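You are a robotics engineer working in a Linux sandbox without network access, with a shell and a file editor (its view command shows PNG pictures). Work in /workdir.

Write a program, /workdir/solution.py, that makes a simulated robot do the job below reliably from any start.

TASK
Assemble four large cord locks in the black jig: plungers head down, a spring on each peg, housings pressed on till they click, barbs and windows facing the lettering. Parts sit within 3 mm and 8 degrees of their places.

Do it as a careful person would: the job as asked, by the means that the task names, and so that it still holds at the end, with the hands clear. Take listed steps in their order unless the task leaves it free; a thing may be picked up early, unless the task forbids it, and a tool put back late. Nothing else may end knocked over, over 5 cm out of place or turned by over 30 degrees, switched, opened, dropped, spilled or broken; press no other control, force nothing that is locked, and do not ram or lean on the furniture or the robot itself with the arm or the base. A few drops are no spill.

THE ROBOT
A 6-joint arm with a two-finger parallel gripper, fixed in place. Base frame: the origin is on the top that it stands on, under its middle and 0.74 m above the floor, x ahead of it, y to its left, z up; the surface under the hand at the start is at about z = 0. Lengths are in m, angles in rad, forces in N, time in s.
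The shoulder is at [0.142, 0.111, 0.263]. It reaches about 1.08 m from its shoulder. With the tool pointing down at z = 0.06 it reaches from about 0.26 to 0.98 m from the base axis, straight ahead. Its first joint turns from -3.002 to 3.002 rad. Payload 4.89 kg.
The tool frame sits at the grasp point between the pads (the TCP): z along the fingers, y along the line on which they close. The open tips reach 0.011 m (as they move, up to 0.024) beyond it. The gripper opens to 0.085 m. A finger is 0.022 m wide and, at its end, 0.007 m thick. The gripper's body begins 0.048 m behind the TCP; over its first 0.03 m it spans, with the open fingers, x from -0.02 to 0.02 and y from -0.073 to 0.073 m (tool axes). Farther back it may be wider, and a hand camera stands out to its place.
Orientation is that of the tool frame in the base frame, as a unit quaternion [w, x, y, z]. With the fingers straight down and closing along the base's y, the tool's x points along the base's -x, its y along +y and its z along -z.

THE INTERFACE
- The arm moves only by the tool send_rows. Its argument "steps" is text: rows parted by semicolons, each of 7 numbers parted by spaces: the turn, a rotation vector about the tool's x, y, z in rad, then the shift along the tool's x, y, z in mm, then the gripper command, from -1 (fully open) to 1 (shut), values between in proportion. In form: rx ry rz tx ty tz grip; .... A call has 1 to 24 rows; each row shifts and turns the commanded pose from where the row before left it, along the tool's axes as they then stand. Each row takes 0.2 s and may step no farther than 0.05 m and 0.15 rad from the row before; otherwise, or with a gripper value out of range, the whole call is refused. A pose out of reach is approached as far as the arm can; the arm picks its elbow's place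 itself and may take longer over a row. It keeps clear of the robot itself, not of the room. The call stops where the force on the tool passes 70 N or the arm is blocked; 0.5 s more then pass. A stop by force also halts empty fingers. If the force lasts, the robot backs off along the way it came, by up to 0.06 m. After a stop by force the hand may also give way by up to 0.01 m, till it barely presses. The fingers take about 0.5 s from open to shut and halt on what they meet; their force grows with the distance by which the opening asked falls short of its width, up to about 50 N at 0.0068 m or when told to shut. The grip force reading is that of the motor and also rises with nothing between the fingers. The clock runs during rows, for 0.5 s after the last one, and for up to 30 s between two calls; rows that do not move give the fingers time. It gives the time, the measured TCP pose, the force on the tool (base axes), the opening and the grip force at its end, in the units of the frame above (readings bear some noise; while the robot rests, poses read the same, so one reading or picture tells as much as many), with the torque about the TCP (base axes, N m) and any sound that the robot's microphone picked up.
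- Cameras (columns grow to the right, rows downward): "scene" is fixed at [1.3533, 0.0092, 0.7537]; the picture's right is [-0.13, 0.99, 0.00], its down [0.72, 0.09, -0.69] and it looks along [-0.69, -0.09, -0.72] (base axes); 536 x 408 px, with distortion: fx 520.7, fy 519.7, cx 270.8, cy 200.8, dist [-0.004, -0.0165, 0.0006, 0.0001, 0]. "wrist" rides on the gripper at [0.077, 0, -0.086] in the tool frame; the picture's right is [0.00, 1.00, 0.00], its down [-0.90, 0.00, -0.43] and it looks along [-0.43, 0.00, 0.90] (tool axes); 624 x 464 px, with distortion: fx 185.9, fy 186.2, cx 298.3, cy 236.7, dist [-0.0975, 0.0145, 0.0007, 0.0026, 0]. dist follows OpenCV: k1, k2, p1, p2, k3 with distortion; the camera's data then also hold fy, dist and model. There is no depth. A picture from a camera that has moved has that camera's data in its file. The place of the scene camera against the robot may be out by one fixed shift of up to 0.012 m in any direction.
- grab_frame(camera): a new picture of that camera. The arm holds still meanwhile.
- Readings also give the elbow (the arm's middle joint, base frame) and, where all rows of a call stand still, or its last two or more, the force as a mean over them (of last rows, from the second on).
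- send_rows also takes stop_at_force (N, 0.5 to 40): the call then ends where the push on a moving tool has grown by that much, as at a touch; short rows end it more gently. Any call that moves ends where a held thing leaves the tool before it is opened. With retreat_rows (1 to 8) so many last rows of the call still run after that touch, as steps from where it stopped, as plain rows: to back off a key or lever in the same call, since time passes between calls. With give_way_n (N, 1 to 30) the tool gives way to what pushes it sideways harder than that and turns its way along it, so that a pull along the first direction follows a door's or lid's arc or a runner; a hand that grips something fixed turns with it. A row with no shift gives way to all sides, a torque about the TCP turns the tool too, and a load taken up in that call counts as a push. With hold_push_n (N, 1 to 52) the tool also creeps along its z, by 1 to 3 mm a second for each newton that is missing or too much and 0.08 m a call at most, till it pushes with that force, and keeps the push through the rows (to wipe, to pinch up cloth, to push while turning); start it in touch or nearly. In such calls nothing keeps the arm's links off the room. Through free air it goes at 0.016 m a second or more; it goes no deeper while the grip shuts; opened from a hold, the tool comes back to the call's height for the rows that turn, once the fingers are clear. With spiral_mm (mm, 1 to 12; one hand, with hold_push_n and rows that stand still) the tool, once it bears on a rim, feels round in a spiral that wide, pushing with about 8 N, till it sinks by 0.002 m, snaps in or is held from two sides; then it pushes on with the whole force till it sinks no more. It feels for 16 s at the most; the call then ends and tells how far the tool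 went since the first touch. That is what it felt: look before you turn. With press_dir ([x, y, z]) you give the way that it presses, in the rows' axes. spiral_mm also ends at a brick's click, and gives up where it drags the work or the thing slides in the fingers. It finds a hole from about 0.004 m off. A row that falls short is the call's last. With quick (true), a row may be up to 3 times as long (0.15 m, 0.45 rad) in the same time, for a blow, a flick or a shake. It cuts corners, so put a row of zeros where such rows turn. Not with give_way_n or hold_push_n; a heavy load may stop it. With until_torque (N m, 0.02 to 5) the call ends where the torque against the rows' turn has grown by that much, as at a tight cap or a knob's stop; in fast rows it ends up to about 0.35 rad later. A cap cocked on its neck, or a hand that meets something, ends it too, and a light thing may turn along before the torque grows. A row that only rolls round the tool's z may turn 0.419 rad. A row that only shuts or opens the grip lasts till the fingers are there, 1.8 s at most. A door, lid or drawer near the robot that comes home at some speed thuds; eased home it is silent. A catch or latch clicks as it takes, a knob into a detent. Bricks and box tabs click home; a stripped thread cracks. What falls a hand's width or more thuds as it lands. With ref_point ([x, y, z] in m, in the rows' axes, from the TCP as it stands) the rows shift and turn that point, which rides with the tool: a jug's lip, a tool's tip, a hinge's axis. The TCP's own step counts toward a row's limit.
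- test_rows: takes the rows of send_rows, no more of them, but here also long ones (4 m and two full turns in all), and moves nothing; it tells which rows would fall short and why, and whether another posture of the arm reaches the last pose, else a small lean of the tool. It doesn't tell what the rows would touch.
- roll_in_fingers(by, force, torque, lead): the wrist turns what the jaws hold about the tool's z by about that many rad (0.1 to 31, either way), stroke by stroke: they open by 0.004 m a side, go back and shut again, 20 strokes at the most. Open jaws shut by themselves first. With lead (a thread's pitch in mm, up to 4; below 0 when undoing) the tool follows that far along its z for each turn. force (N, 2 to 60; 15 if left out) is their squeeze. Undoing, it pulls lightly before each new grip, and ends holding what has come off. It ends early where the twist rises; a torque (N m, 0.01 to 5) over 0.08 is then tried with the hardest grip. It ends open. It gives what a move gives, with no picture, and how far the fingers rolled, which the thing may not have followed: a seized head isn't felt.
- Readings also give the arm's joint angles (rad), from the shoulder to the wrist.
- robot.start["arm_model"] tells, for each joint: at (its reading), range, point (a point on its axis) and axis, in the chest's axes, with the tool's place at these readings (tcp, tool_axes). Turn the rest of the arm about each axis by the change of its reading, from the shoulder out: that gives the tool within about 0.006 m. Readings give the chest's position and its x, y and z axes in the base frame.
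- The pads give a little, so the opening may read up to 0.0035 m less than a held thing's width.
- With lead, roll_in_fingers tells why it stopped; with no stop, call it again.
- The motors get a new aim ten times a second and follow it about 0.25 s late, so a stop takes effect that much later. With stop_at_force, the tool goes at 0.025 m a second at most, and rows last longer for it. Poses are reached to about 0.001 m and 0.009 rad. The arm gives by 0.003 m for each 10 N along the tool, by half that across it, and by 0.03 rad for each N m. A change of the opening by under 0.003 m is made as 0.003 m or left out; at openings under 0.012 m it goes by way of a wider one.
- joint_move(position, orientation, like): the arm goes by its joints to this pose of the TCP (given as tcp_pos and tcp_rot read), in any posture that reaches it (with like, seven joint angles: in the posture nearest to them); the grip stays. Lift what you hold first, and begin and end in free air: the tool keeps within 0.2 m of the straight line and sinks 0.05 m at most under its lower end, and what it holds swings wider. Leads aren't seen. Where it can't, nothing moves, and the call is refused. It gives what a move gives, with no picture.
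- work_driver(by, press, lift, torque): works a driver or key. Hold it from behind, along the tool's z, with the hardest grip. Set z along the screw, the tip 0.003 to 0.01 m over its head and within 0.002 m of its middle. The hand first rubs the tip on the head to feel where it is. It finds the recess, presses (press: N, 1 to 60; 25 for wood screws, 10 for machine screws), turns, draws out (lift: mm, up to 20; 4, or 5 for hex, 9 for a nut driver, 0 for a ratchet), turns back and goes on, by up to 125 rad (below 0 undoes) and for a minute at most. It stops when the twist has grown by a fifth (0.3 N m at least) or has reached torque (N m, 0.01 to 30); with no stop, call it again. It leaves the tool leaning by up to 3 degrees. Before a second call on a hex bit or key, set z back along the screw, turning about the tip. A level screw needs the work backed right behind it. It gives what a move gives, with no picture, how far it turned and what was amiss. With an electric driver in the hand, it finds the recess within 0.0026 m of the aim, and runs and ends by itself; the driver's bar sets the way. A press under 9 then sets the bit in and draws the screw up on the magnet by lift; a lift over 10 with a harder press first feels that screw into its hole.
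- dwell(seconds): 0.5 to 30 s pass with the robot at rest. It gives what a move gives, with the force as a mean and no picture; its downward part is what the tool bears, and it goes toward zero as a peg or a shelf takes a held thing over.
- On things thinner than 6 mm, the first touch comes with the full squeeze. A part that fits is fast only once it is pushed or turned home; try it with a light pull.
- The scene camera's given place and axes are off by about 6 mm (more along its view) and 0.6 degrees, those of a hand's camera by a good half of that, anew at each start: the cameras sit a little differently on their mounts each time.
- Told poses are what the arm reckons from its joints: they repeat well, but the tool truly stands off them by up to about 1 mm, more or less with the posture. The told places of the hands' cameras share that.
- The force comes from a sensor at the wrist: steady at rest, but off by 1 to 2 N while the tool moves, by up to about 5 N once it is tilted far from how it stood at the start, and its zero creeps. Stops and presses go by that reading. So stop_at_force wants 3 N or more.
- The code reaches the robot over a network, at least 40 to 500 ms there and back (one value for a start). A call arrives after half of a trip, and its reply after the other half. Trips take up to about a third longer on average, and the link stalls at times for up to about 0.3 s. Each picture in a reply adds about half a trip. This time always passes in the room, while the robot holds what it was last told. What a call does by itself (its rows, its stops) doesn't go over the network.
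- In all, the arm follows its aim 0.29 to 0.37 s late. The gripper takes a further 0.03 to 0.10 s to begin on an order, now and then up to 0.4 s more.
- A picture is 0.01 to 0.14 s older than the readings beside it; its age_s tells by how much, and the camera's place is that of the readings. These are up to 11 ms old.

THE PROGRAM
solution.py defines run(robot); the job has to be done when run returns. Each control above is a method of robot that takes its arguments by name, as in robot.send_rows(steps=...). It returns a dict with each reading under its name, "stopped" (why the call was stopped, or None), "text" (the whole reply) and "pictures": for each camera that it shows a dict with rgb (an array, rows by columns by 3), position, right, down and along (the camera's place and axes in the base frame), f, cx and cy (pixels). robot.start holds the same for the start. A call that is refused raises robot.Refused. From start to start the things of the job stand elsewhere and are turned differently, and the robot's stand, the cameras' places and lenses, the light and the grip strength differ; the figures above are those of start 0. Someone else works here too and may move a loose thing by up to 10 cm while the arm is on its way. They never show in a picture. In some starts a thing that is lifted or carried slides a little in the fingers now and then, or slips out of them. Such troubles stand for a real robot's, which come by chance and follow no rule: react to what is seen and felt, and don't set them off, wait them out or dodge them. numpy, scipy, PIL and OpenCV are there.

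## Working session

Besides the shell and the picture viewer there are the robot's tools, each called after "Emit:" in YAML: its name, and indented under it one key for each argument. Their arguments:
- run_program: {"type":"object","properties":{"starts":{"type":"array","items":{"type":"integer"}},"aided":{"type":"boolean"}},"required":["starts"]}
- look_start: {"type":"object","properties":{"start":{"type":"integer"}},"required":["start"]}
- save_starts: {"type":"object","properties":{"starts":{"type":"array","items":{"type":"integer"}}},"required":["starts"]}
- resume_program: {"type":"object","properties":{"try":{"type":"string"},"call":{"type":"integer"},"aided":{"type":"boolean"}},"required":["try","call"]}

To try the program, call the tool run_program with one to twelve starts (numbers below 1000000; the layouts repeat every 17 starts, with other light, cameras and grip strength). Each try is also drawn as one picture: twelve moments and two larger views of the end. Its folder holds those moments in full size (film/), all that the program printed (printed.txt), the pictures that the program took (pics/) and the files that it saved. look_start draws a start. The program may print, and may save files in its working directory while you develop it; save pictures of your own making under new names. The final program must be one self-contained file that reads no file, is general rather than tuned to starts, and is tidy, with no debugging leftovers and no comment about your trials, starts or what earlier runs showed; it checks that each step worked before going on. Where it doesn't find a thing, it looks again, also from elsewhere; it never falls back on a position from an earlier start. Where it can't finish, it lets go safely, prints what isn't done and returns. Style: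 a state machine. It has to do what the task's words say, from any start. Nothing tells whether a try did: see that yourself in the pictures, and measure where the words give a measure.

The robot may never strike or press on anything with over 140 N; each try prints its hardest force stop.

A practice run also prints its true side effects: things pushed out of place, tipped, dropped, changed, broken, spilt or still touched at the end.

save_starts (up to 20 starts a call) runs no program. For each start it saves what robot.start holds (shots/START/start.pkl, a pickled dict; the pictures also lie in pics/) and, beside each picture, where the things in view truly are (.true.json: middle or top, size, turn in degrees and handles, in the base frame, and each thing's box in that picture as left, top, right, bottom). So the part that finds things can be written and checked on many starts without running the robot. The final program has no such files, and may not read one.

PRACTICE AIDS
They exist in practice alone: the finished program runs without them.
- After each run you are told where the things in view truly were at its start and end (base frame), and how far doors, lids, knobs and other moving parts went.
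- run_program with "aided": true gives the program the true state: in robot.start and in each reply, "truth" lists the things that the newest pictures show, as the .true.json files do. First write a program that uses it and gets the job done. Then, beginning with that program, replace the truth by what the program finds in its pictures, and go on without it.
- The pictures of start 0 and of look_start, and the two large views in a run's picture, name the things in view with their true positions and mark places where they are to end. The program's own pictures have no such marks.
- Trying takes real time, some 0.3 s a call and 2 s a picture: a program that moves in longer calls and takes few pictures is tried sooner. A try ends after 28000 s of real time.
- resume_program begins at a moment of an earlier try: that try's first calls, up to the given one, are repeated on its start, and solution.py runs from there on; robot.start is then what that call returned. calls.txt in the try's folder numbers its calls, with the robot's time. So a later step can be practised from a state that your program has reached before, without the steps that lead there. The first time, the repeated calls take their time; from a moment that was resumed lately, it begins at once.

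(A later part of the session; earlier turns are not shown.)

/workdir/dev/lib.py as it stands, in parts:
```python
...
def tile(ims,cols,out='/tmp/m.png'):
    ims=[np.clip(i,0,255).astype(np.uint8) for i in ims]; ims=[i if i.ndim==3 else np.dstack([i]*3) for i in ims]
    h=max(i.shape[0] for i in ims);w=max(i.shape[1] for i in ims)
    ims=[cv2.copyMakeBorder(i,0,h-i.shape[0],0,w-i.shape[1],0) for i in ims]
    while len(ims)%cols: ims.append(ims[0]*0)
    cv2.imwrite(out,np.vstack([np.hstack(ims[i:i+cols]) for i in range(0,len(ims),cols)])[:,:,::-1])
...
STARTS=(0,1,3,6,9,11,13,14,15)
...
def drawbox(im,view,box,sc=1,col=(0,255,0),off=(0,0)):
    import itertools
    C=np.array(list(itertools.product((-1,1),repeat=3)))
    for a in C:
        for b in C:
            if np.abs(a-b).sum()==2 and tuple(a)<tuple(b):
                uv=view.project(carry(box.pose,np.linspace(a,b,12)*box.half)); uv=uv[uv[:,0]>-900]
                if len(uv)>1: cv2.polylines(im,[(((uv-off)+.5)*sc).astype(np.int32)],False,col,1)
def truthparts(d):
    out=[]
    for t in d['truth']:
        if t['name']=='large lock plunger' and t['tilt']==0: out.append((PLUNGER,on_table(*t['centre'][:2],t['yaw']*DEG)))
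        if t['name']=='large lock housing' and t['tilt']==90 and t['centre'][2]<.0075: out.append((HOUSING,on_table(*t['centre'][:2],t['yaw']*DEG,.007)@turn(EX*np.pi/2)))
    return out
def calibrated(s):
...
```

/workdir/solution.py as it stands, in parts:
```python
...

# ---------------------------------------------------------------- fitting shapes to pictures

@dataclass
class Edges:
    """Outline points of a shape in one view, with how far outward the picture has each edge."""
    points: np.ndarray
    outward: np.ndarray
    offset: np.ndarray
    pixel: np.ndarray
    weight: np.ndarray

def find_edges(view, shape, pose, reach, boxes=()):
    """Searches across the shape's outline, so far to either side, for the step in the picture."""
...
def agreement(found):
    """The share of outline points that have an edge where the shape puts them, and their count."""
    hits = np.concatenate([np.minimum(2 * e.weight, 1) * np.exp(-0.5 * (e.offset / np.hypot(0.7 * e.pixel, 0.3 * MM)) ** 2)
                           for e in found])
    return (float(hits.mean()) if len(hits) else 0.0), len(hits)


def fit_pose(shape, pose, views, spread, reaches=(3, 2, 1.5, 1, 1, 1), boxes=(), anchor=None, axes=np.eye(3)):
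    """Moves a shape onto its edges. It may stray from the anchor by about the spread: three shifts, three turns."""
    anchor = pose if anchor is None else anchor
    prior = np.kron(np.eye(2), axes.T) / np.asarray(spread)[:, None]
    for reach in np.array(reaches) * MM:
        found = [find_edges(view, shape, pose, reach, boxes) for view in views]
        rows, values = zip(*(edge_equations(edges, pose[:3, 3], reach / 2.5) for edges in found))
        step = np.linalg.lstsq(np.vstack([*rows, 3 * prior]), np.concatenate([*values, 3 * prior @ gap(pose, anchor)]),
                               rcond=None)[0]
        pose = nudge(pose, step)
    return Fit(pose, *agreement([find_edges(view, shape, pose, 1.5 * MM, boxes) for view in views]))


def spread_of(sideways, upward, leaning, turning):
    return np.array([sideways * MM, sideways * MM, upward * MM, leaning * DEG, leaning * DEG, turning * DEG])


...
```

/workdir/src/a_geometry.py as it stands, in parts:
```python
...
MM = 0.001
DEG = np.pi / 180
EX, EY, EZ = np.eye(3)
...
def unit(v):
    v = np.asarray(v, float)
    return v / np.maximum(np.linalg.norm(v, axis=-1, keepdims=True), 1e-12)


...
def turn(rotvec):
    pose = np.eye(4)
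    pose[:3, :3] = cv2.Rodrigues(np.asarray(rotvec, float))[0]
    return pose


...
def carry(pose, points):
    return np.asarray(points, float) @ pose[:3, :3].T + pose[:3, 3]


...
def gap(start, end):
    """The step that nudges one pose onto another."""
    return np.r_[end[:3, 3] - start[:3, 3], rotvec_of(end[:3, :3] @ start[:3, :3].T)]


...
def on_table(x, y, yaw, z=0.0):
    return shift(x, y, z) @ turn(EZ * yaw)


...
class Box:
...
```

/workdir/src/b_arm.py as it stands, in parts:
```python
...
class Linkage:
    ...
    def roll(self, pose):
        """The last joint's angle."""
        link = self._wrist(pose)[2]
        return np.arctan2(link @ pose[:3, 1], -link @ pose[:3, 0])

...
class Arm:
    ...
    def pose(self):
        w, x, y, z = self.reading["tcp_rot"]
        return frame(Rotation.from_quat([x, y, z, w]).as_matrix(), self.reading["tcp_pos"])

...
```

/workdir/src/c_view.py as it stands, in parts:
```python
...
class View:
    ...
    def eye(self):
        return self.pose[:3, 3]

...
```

View /tmp/m.png

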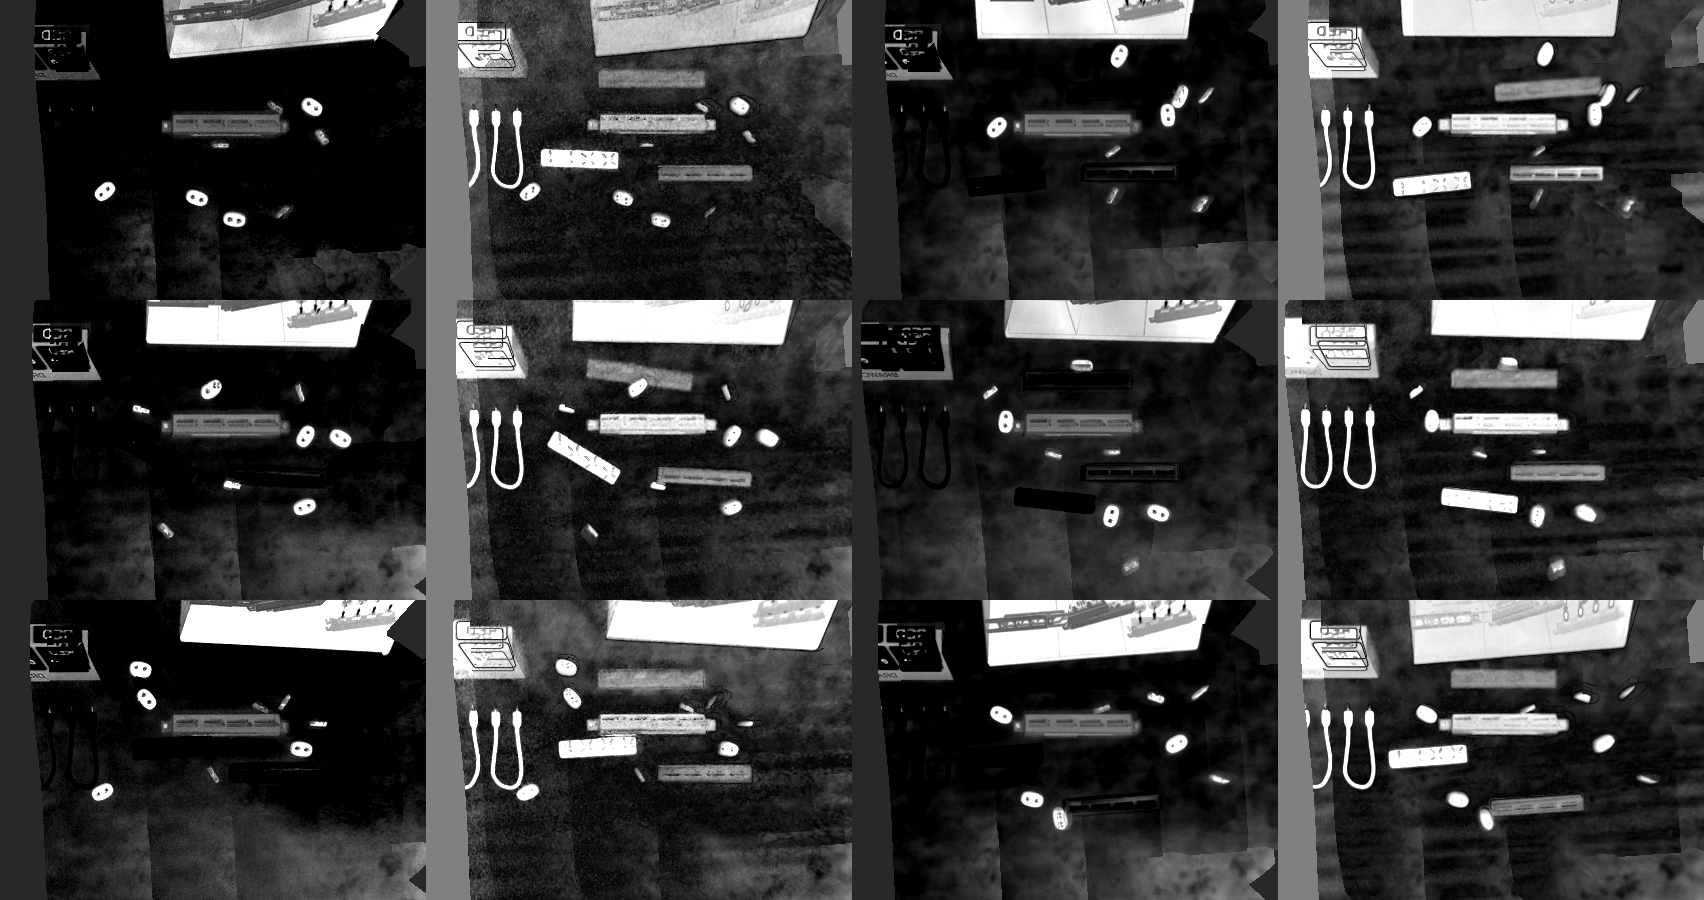

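```bash
cd /workdir
python - <<'E'
s=open('/workdir/src/d_shapes.py').read()
i=s.index('# ---------------------------------------------------------------- fitting')
open('/workdir/src/e_fit.py','w').write(s[i:])
E
cat > src/d_shapes.py <<'E'
# ---------------------------------------------------------------- shapes of the things

def lattice(low, high, pitch):
    """Points that fill a box evenly, its faces included."""
    axes = [np.linspace(a, b, int(np.ceil((b - a) / pitch - 1e-6)) + 1) for a, b in zip(low, high)]
    return np.stack(np.meshgrid(*axes, indexing="ij"), -1)


def thinned(points, count):
    return points[np.random.default_rng(0).permutation(len(points))[:count]]


@dataclass
class Grip:
    """A pair of opposite places for the pads, in the part's own axes."""
    axis: np.ndarray
    width: float
    point: tuple


@dataclass
class Mark:
    """A feature that tells the sides of a part apart: points on it, plain points beside it, and where it faces."""
    on: np.ndarray
    beside: np.ndarray
    normal: np.ndarray


class Shape:
    """A solid known by points on its sharp edges, each with the normals of the two faces that meet there."""
    channel = "white"
    contrast = 0.12

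    def __init__(self):
        self.rim = np.zeros((0, 3, 3))

    def add_edge(self, start, end, first, second, spacing):
        count = max(1, round(np.linalg.norm(end - start) / spacing))
        points = start + (np.arange(count) + 0.5)[:, None] / count * (end - start)
        normals = np.broadcast_to([first, second], (count, 2, 3))
        self.rim = np.concatenate([self.rim, np.concatenate([points[:, None], normals], 1)])

    def add_prism(self, corners, low, high, axis, spacing, caps=(True, True)):
        """The edges of a polygon drawn out along an axis; seen against the axis, the solid lies to its left."""
        ahead = np.roll(corners, -1, 0)
        normals = unit(np.cross(ahead - corners, axis))
        for a, b, normal, before in zip(corners, ahead, normals, np.roll(normals, 1, 0)):
            for wanted, level, sign in zip(caps, (low, high), (-1, 1)):
                if wanted:
                    self.add_edge(a + level * axis, b + level * axis, normal, sign * axis, spacing)
            self.add_edge(a + low * axis, a + high * axis, normal, before, spacing)

    def solid(self, points):
        return np.zeros(points.shape[:-1], bool)

    def outline(self, eye):
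        """The edge points where the surface turns away from the eye, and the outward direction across the view."""
        points, first, second = self.rim.transpose(1, 0, 2)
        sight = unit(points - eye)
        a, b = (first * sight).sum(1), (second * sight).sum(1)
        turning = a * b < 0
        points, sight = points[turning], sight[turning]
        outward = unit(np.abs(b[turning, None]) * first[turning] + np.abs(a[turning, None]) * second[turning])
        steps = np.arange(1.0, 30.0, 1.5)[:, None, None] * MM
        visible = ~self.solid(points + 0.4 * MM * outward - steps * sight).any(0)
        return points[visible], outward[visible]


class Part(Shape):
    """A part of a lock. Its origin is its middle, x runs along it, z points up as it is assembled."""
    marks = ()

    def sample_volume(self):
        """Points on its surface (skin), well inside it (core) and just outside it (shell)."""
        grid = lattice(-self.half - 5 * MM, self.half + 5 * MM, 0.5 * MM)
        inside = self.solid(grid)
        depth, height = ndimage.distance_transform_edt(inside) / 2, ndimage.distance_transform_edt(~inside) / 2
        self.skin = thinned(grid[inside & (depth < 0.6)], 900)
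        self.core = thinned(grid[depth >= 1.4], 48)
        self.shell = thinned(grid[(height > 2) & (height < 4)], 64)

    def resting_height(self, axes):
        return -(self.skin @ axes[2]).min()

    def covers(self, eye, points):
        """Which lines of sight through these points meet the part."""
        reach = np.linalg.norm(self.half)
        sight = unit(points - eye)
        nearest = points - (points * sight).sum(-1, keepdims=True) * sight
        return self.solid(nearest + np.arange(-reach, reach, 1.5 * MM)[:, None, None] * sight).any(0)


class Plunger(Part):
    """The head is on -z, the barb on -y."""
    name = "plunger"
    half = np.array([15.8, 3.1, 10.75]) * MM
    HALF_PROFILE = [(0, -10.75), (7.5, -10.5), (13.8, -9.75), (15.3, -8.55), (15.8, -5.75), (15.8, 6.25), (14.6, 9.05),
                    (11.8, 10.75), (4.0, 10.75), (2.9, 9.45), (2.9, 2.55), (1.45, 2.55), (0.75, 13.85)]
    grips = [Grip(EY, 6.5 * MM, (0, 0, 6.75 * MM)), Grip(EX, 31.6 * MM, (0, 0, 2 * MM)), Grip(EZ, 24.6 * MM, (0, 0, 1.55 * MM)),
             Grip(EY, 6.5 * MM, (-9 * MM, 0, 6.75 * MM)), Grip(EY, 6.5 * MM, (9 * MM, 0, 6.75 * MM))]
    flips = [np.eye(4), turn(EZ * np.pi)]

    def __init__(self):
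        super().__init__()
        right = np.array(self.HALF_PROFILE)
        profile = np.r_[right, right[:0:-1] * (-1, 1)]
        angles = -np.arange(12) * np.pi / 6
        holes = [(x, 3.75) + 4.05 * np.c_[np.cos(angles), np.sin(angles)] for x in (-9, 9)]
        for loop in (profile, *holes):
            self.add_prism(np.insert(loop, 1, 0, 1) * MM, -3.0 * MM, 3.0 * MM, -EY, 1.3 * MM)
        x, _, z = self.rim[:, 0].T
        self.rim = self.rim[(np.abs(x) > 2 * MM) | (z < 0)]
        self.face = np.zeros((300, 340), np.uint8)
        cv2.fillPoly(self.face, [np.round((loop + (17, 15)) * 10).astype(np.int32) for loop in (profile, *holes)], 1)
        self.sample_volume()

    def solid(self, points):
        column = np.clip(points[..., 0] / MM * 10 + 170, 0, 339).astype(int)
        row = np.clip(points[..., 2] / MM * 10 + 150, 0, 299).astype(int)
        peg = (np.abs(points[..., 0]) < 2 * MM) & (points[..., 2] > 2.55 * MM)
        return (self.face[row, column] > 0) & (np.abs(points[..., 1]) < np.where(peg, 1.0 * MM, 3.0 * MM))


class Housing(Part):
    """A pebble with its mouth on -z and its window on -y."""
    name = "housing"
    half = np.array([21.5, 7.0, 14.0]) * MM
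    SQUARENESS = (2.6, 3.2)
    HOLES, HOLE_RADIUS = (-9 * MM, 9 * MM), 4.4 * MM
    grips = [Grip(EY, 13.7 * MM, (0, 0, 0)), Grip(EX, 43.2 * MM, (0, 0, 0)), Grip(EZ, 27.8 * MM, (0, 0, 0))]
    flips = [np.eye(4), turn(EZ * np.pi), turn(EX * np.pi), turn(EY * np.pi)]

    def __init__(self):
        super().__init__()
        for angle in np.arange(16) * np.pi / 8:
            radial = np.array([np.cos(angle), 0, np.sin(angle)])
            for x in self.HOLES:
                for side in (1, -1):
                    point = self.on_face(*(EX * x + self.HOLE_RADIUS * radial)[::2], side)
                    self.rim = np.concatenate([self.rim, [[point, side * EY, -radial]]])
        self.sample_volume()

    def on_face(self, x, z, side):
        p, q = self.SQUARENESS
        radius = (np.abs(x / self.half[0]) ** p + np.abs(z / self.half[2]) ** p) ** (1 / p)
        return np.stack(np.broadcast_arrays(x, side * self.half[1] * (1 - radius ** q) ** (1 / q), z), -1)

    def solid(self, points):
        p, q = self.SQUARENESS
        x, y, z = np.moveaxis(np.abs(points / self.half).astype(np.float32), -1, 0)
        bored = np.hypot(np.abs(points[..., 0]) - self.HOLES[1], points[..., 2]) < self.HOLE_RADIUS
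        return ((x ** p + z ** p) ** (q / p) + y ** q < 1) & ~bored

    def support(self, directions):
        """The points of the pebble that lie farthest in these directions."""
        p, q = (n / (n - 1) for n in self.SQUARENESS)
        x, y, z = np.moveaxis(np.abs(directions * self.half) + 1e-12, -1, 0)
        flat = (x ** p + z ** p) ** (1 / p)
        whole = (flat ** q + y ** q) ** (1 / q)
        scale = (flat / whole) ** (q - 1)
        point = np.stack([scale * (x / flat) ** (p - 1), (y / whole) ** (q - 1), scale * (z / flat) ** (p - 1)], -1)
        return point * self.half * np.sign(directions)

    def outline(self, eye):
        across = unit(np.cross(eye, np.eye(3)[np.argmin(np.abs(eye))]))
        angles = np.arange(192)[:, None] * np.pi / 96
        outward = np.cos(angles) * across + np.sin(angles) * unit(np.cross(eye, across))
        for _ in range(3):
            points = self.support(outward)
            sight = unit(points - eye)
            outward = unit(outward - (outward * sight).sum(1, keepdims=True) * sight)
        run = np.cumsum(np.linalg.norm(points - np.roll(points, 1, 0), axis=1))
        even = np.unique(np.searchsorted(run, np.linspace(0, run[-1], 72, endpoint=False)))
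        rim, face, wall = self.rim.transpose(1, 0, 2)
        sight = unit(rim - eye)
        a, b = (face * sight).sum(1), (wall * sight).sum(1)
        near = (a < -0.35) & (b > 0.05)
        into_hole = unit(b[near, None] * face[near] - a[near, None] * wall[near])
        return np.r_[points[even], rim[near]], np.r_[outward[even], into_hole]


class Spring(Part):
    name = "spring"
    half = np.array([2.2, 2.2, 9.0]) * MM
    grips = [Grip(EY, 4.3 * MM, (0, 0, 5 * MM))]
    flips = [np.eye(4), turn(EY * np.pi)]

    def __init__(self):
        super().__init__()
        angles = np.arange(20) * np.pi / 10
        self.add_prism(np.c_[np.cos(angles), np.sin(angles), 0 * angles] * self.half[0], -self.half[2], self.half[2], EZ, 1 * MM)
        self.sample_volume()

    def solid(self, points):
        return (np.hypot(points[..., 0], points[..., 1]) < self.half[0]) & (np.abs(points[..., 2]) < self.half[2])


class Block(Shape):
    """A long box on the table, origin under its middle, with smaller boxes (low and high corner) on it."""

    def __init__(self, name, channel, tone, size, extras=()):
        super().__init__()
        self.name, self.channel, self.tone, self.contrast = name, channel, tone, (tone[1] - tone[0]) / 2
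        self.size = np.array(size) * MM
        corners = np.array([(1, 1, 0), (-1, 1, 0), (-1, -1, 0), (1, -1, 0)]) * self.size / 2
        self.add_prism(corners, 0.0, self.size[2], EZ, 2.5 * MM, caps=(False, True))
        self.spans = [(corners[2], corners[0] + EZ * self.size[2]), *np.array(extras) * MM]
        grids = [lattice(low, high, 2 * MM) for low, high in self.spans]
        self.skin = np.concatenate([face.reshape(-1, 3) for grid in grids
                                    for face in (grid[:, :, -1], grid[[0, -1]], grid[:, [0, -1]])])


@dataclass(eq=False)
class Thing:
    shape: Shape
    pose: np.ndarray
    agreement: float = 0.0

    @property
    def place(self):
        return self.pose[:3, 3]

    def points(self):
        return carry(self.pose, self.shape.skin)

    def boxes(self):
        return [Box(self.pose, low, high) for low, high in self.shape.spans]


SLOTS = np.array([-78, -26, 26, 78]) * MM
PINS = np.array([-57, -19, 19, 57]) * MM

PLUNGER, SPRING, HOUSING = Plunger(), Spring(), Housing()
JIG = Block("jig", "black", (0.6, 0.9), (211.6, 38.4, 22), [((-125, -10, 0), (125, 10, 6))])
SPRING_RACK = Block("spring rack", "red", (0.2, 0.6), (150, 30, 14))
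PLUNGER_RACK = Block("plunger rack", "wood", (0.1, 0.35), (184, 30, 14))
HOUSING_RACK = Block("housing rack", "wood", (0.1, 0.35), (210, 30, 10),
                     [((x - 15, -3, 10), (x + 15, 3, 21)) for x in SLOTS / MM])


E
python - <<'E'
p='/workdir/src/e_fit.py'; s=open(p).read()
s=s.replace('''@dataclass
class Fit:
    pose: np.ndarray
    agreement: float
    points: int


''','')
s=s.replace('''    """The share of outline points that have an edge where the shape puts them, and their count."""''','''    """The share of outline points that have an edge where the shape puts them."""''')
s=s.replace("return (float(hits.mean()) if len(hits) else 0.0), len(hits)","return float(hits.sum() / (len(hits) + 3))")
s=s.replace("return Fit(pose, *agreement([find_edges(view, shape, pose, 1.5 * MM, boxes) for view in views]))","return Thing(shape, pose, agreement([find_edges(view, shape, pose, 1.5 * MM, boxes) for view in views]))")
open(p,'w').write(s)
p='/workdir/dev/lib.py'; s=open(p).read()
s=s.replace("out.append((PLUNGER,on_table(*t['centre'][:2],t['yaw']*DEG)))","out.append((PLUNGER,on_table(*t['centre'][:2],t['yaw']*DEG,.01075)))")
open(p,'w').write(s)
E
cat > /tmp/a.py <<'E'
import time; t=time.time()
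exec(open('/workdir/dev/lib.py').read())
print(time.time()-t,[len(s.skin) for s in (PLUNGER,SPRING,HOUSING,JIG,HOUSING_RACK)])
for s in STARTS:
    d,m,V,jig=calibrated(s)
    for t in d['truth']:
        B={'spring rack':SPRING_RACK,'plunger rack':PLUNGER_RACK,'housing rack':HOUSING_RACK}.get(t['name'])
        if B:
            p=on_table(*t['centre'][:2],t['yaw']*DEG); f=fit_pose(B,p,list(V.values()),spread_of(5,10,.1,3))
            print(s,B.name,gap(p,f.pose)[:3]/MM,'%.2f'%f.agreement,end='; ')
    print()
d,m,V,jig=calibrated(0)
ims=[]
for k in ('c0','c1','c2','c5'):
    v=V[k]; im=cv2.resize((255*(v.rgb/255)**.6).astype(np.uint8)[:330,50:500],None,fx=2,fy=2,interpolation=cv2.INTER_CUBIC)
    for th in (Thing(JIG,jig),Thing(HOUSING_RACK,on_table(.751,-.235,np.pi))):
        for b in th.boxes(): drawbox(im,v,b,2,(0,255,0),(50,0))
    ims.append(im)
tile(ims,2)
E
python /tmp/a.py
```

```text
0.35036778450012207 [900, 900, 900, 7801, 4536]
0 spring rack [-0.64 -0.34 -0.77] 0.90; 0 housing rack [-0.43 -1.51 -0.51] 0.46; 0 plunger rack [-0.43 -0.61  2.49] 0.53; 
1 spring rack [-0.15 -0.53 -0.63] 0.86; 1 housing rack [-0.77  1.77  0.69] 0.56; 1 plunger rack [-0.04 -1.29  3.92] 0.53; 
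3 spring rack [-0.66 -0.11  0.47] 0.73; 3 plunger rack [ 0.09 -1.09  4.78] 0.61; 3 housing rack [-0.92  1.58  0.37] 0.47; 
6 housing rack [-0.24 -1.97 -1.75] 0.39; 6 spring rack [-0.29 -0.61 -0.45] 0.88; 6 plunger rack [-0.62 -1.07  3.25] 0.53; 
9 spring rack [-0.06  0.16 -1.28] 0.87; 9 plunger rack [-0.83 -0.65  3.45] 0.59; 9 housing rack [-0.83 -1.77 -0.24] 0.46; 
11 spring rack [-0.03  0.06 -0.74] 0.83; 11 plunger rack [ 0.58 -0.6   3.14] 0.57; 11 housing rack [ 1.54 -1.42 -0.99] 0.31; 
13 spring rack [ 0.13 -0.72 -0.52] 0.85; 13 plunger rack [-0.71  0.2   1.43] 0.50; 13 housing rack [-0.97  1.1  -0.25] 0.65; 
14 plunger rack [0.82 0.28 1.13] 0.37; 14 spring rack [ 1.16 -0.81 -1.2 ] 0.81; 14 housing rack [-0.54  1.13  0.34] 0.31; 
15 spring rack [-0.25 -0.41 -0.8 ] 0.89; 15 plunger rack [ 0.35 -2.63  3.65] 0.53; 15 housing rack [ 0.1  -2.25 -2.64] 0.39; 
```

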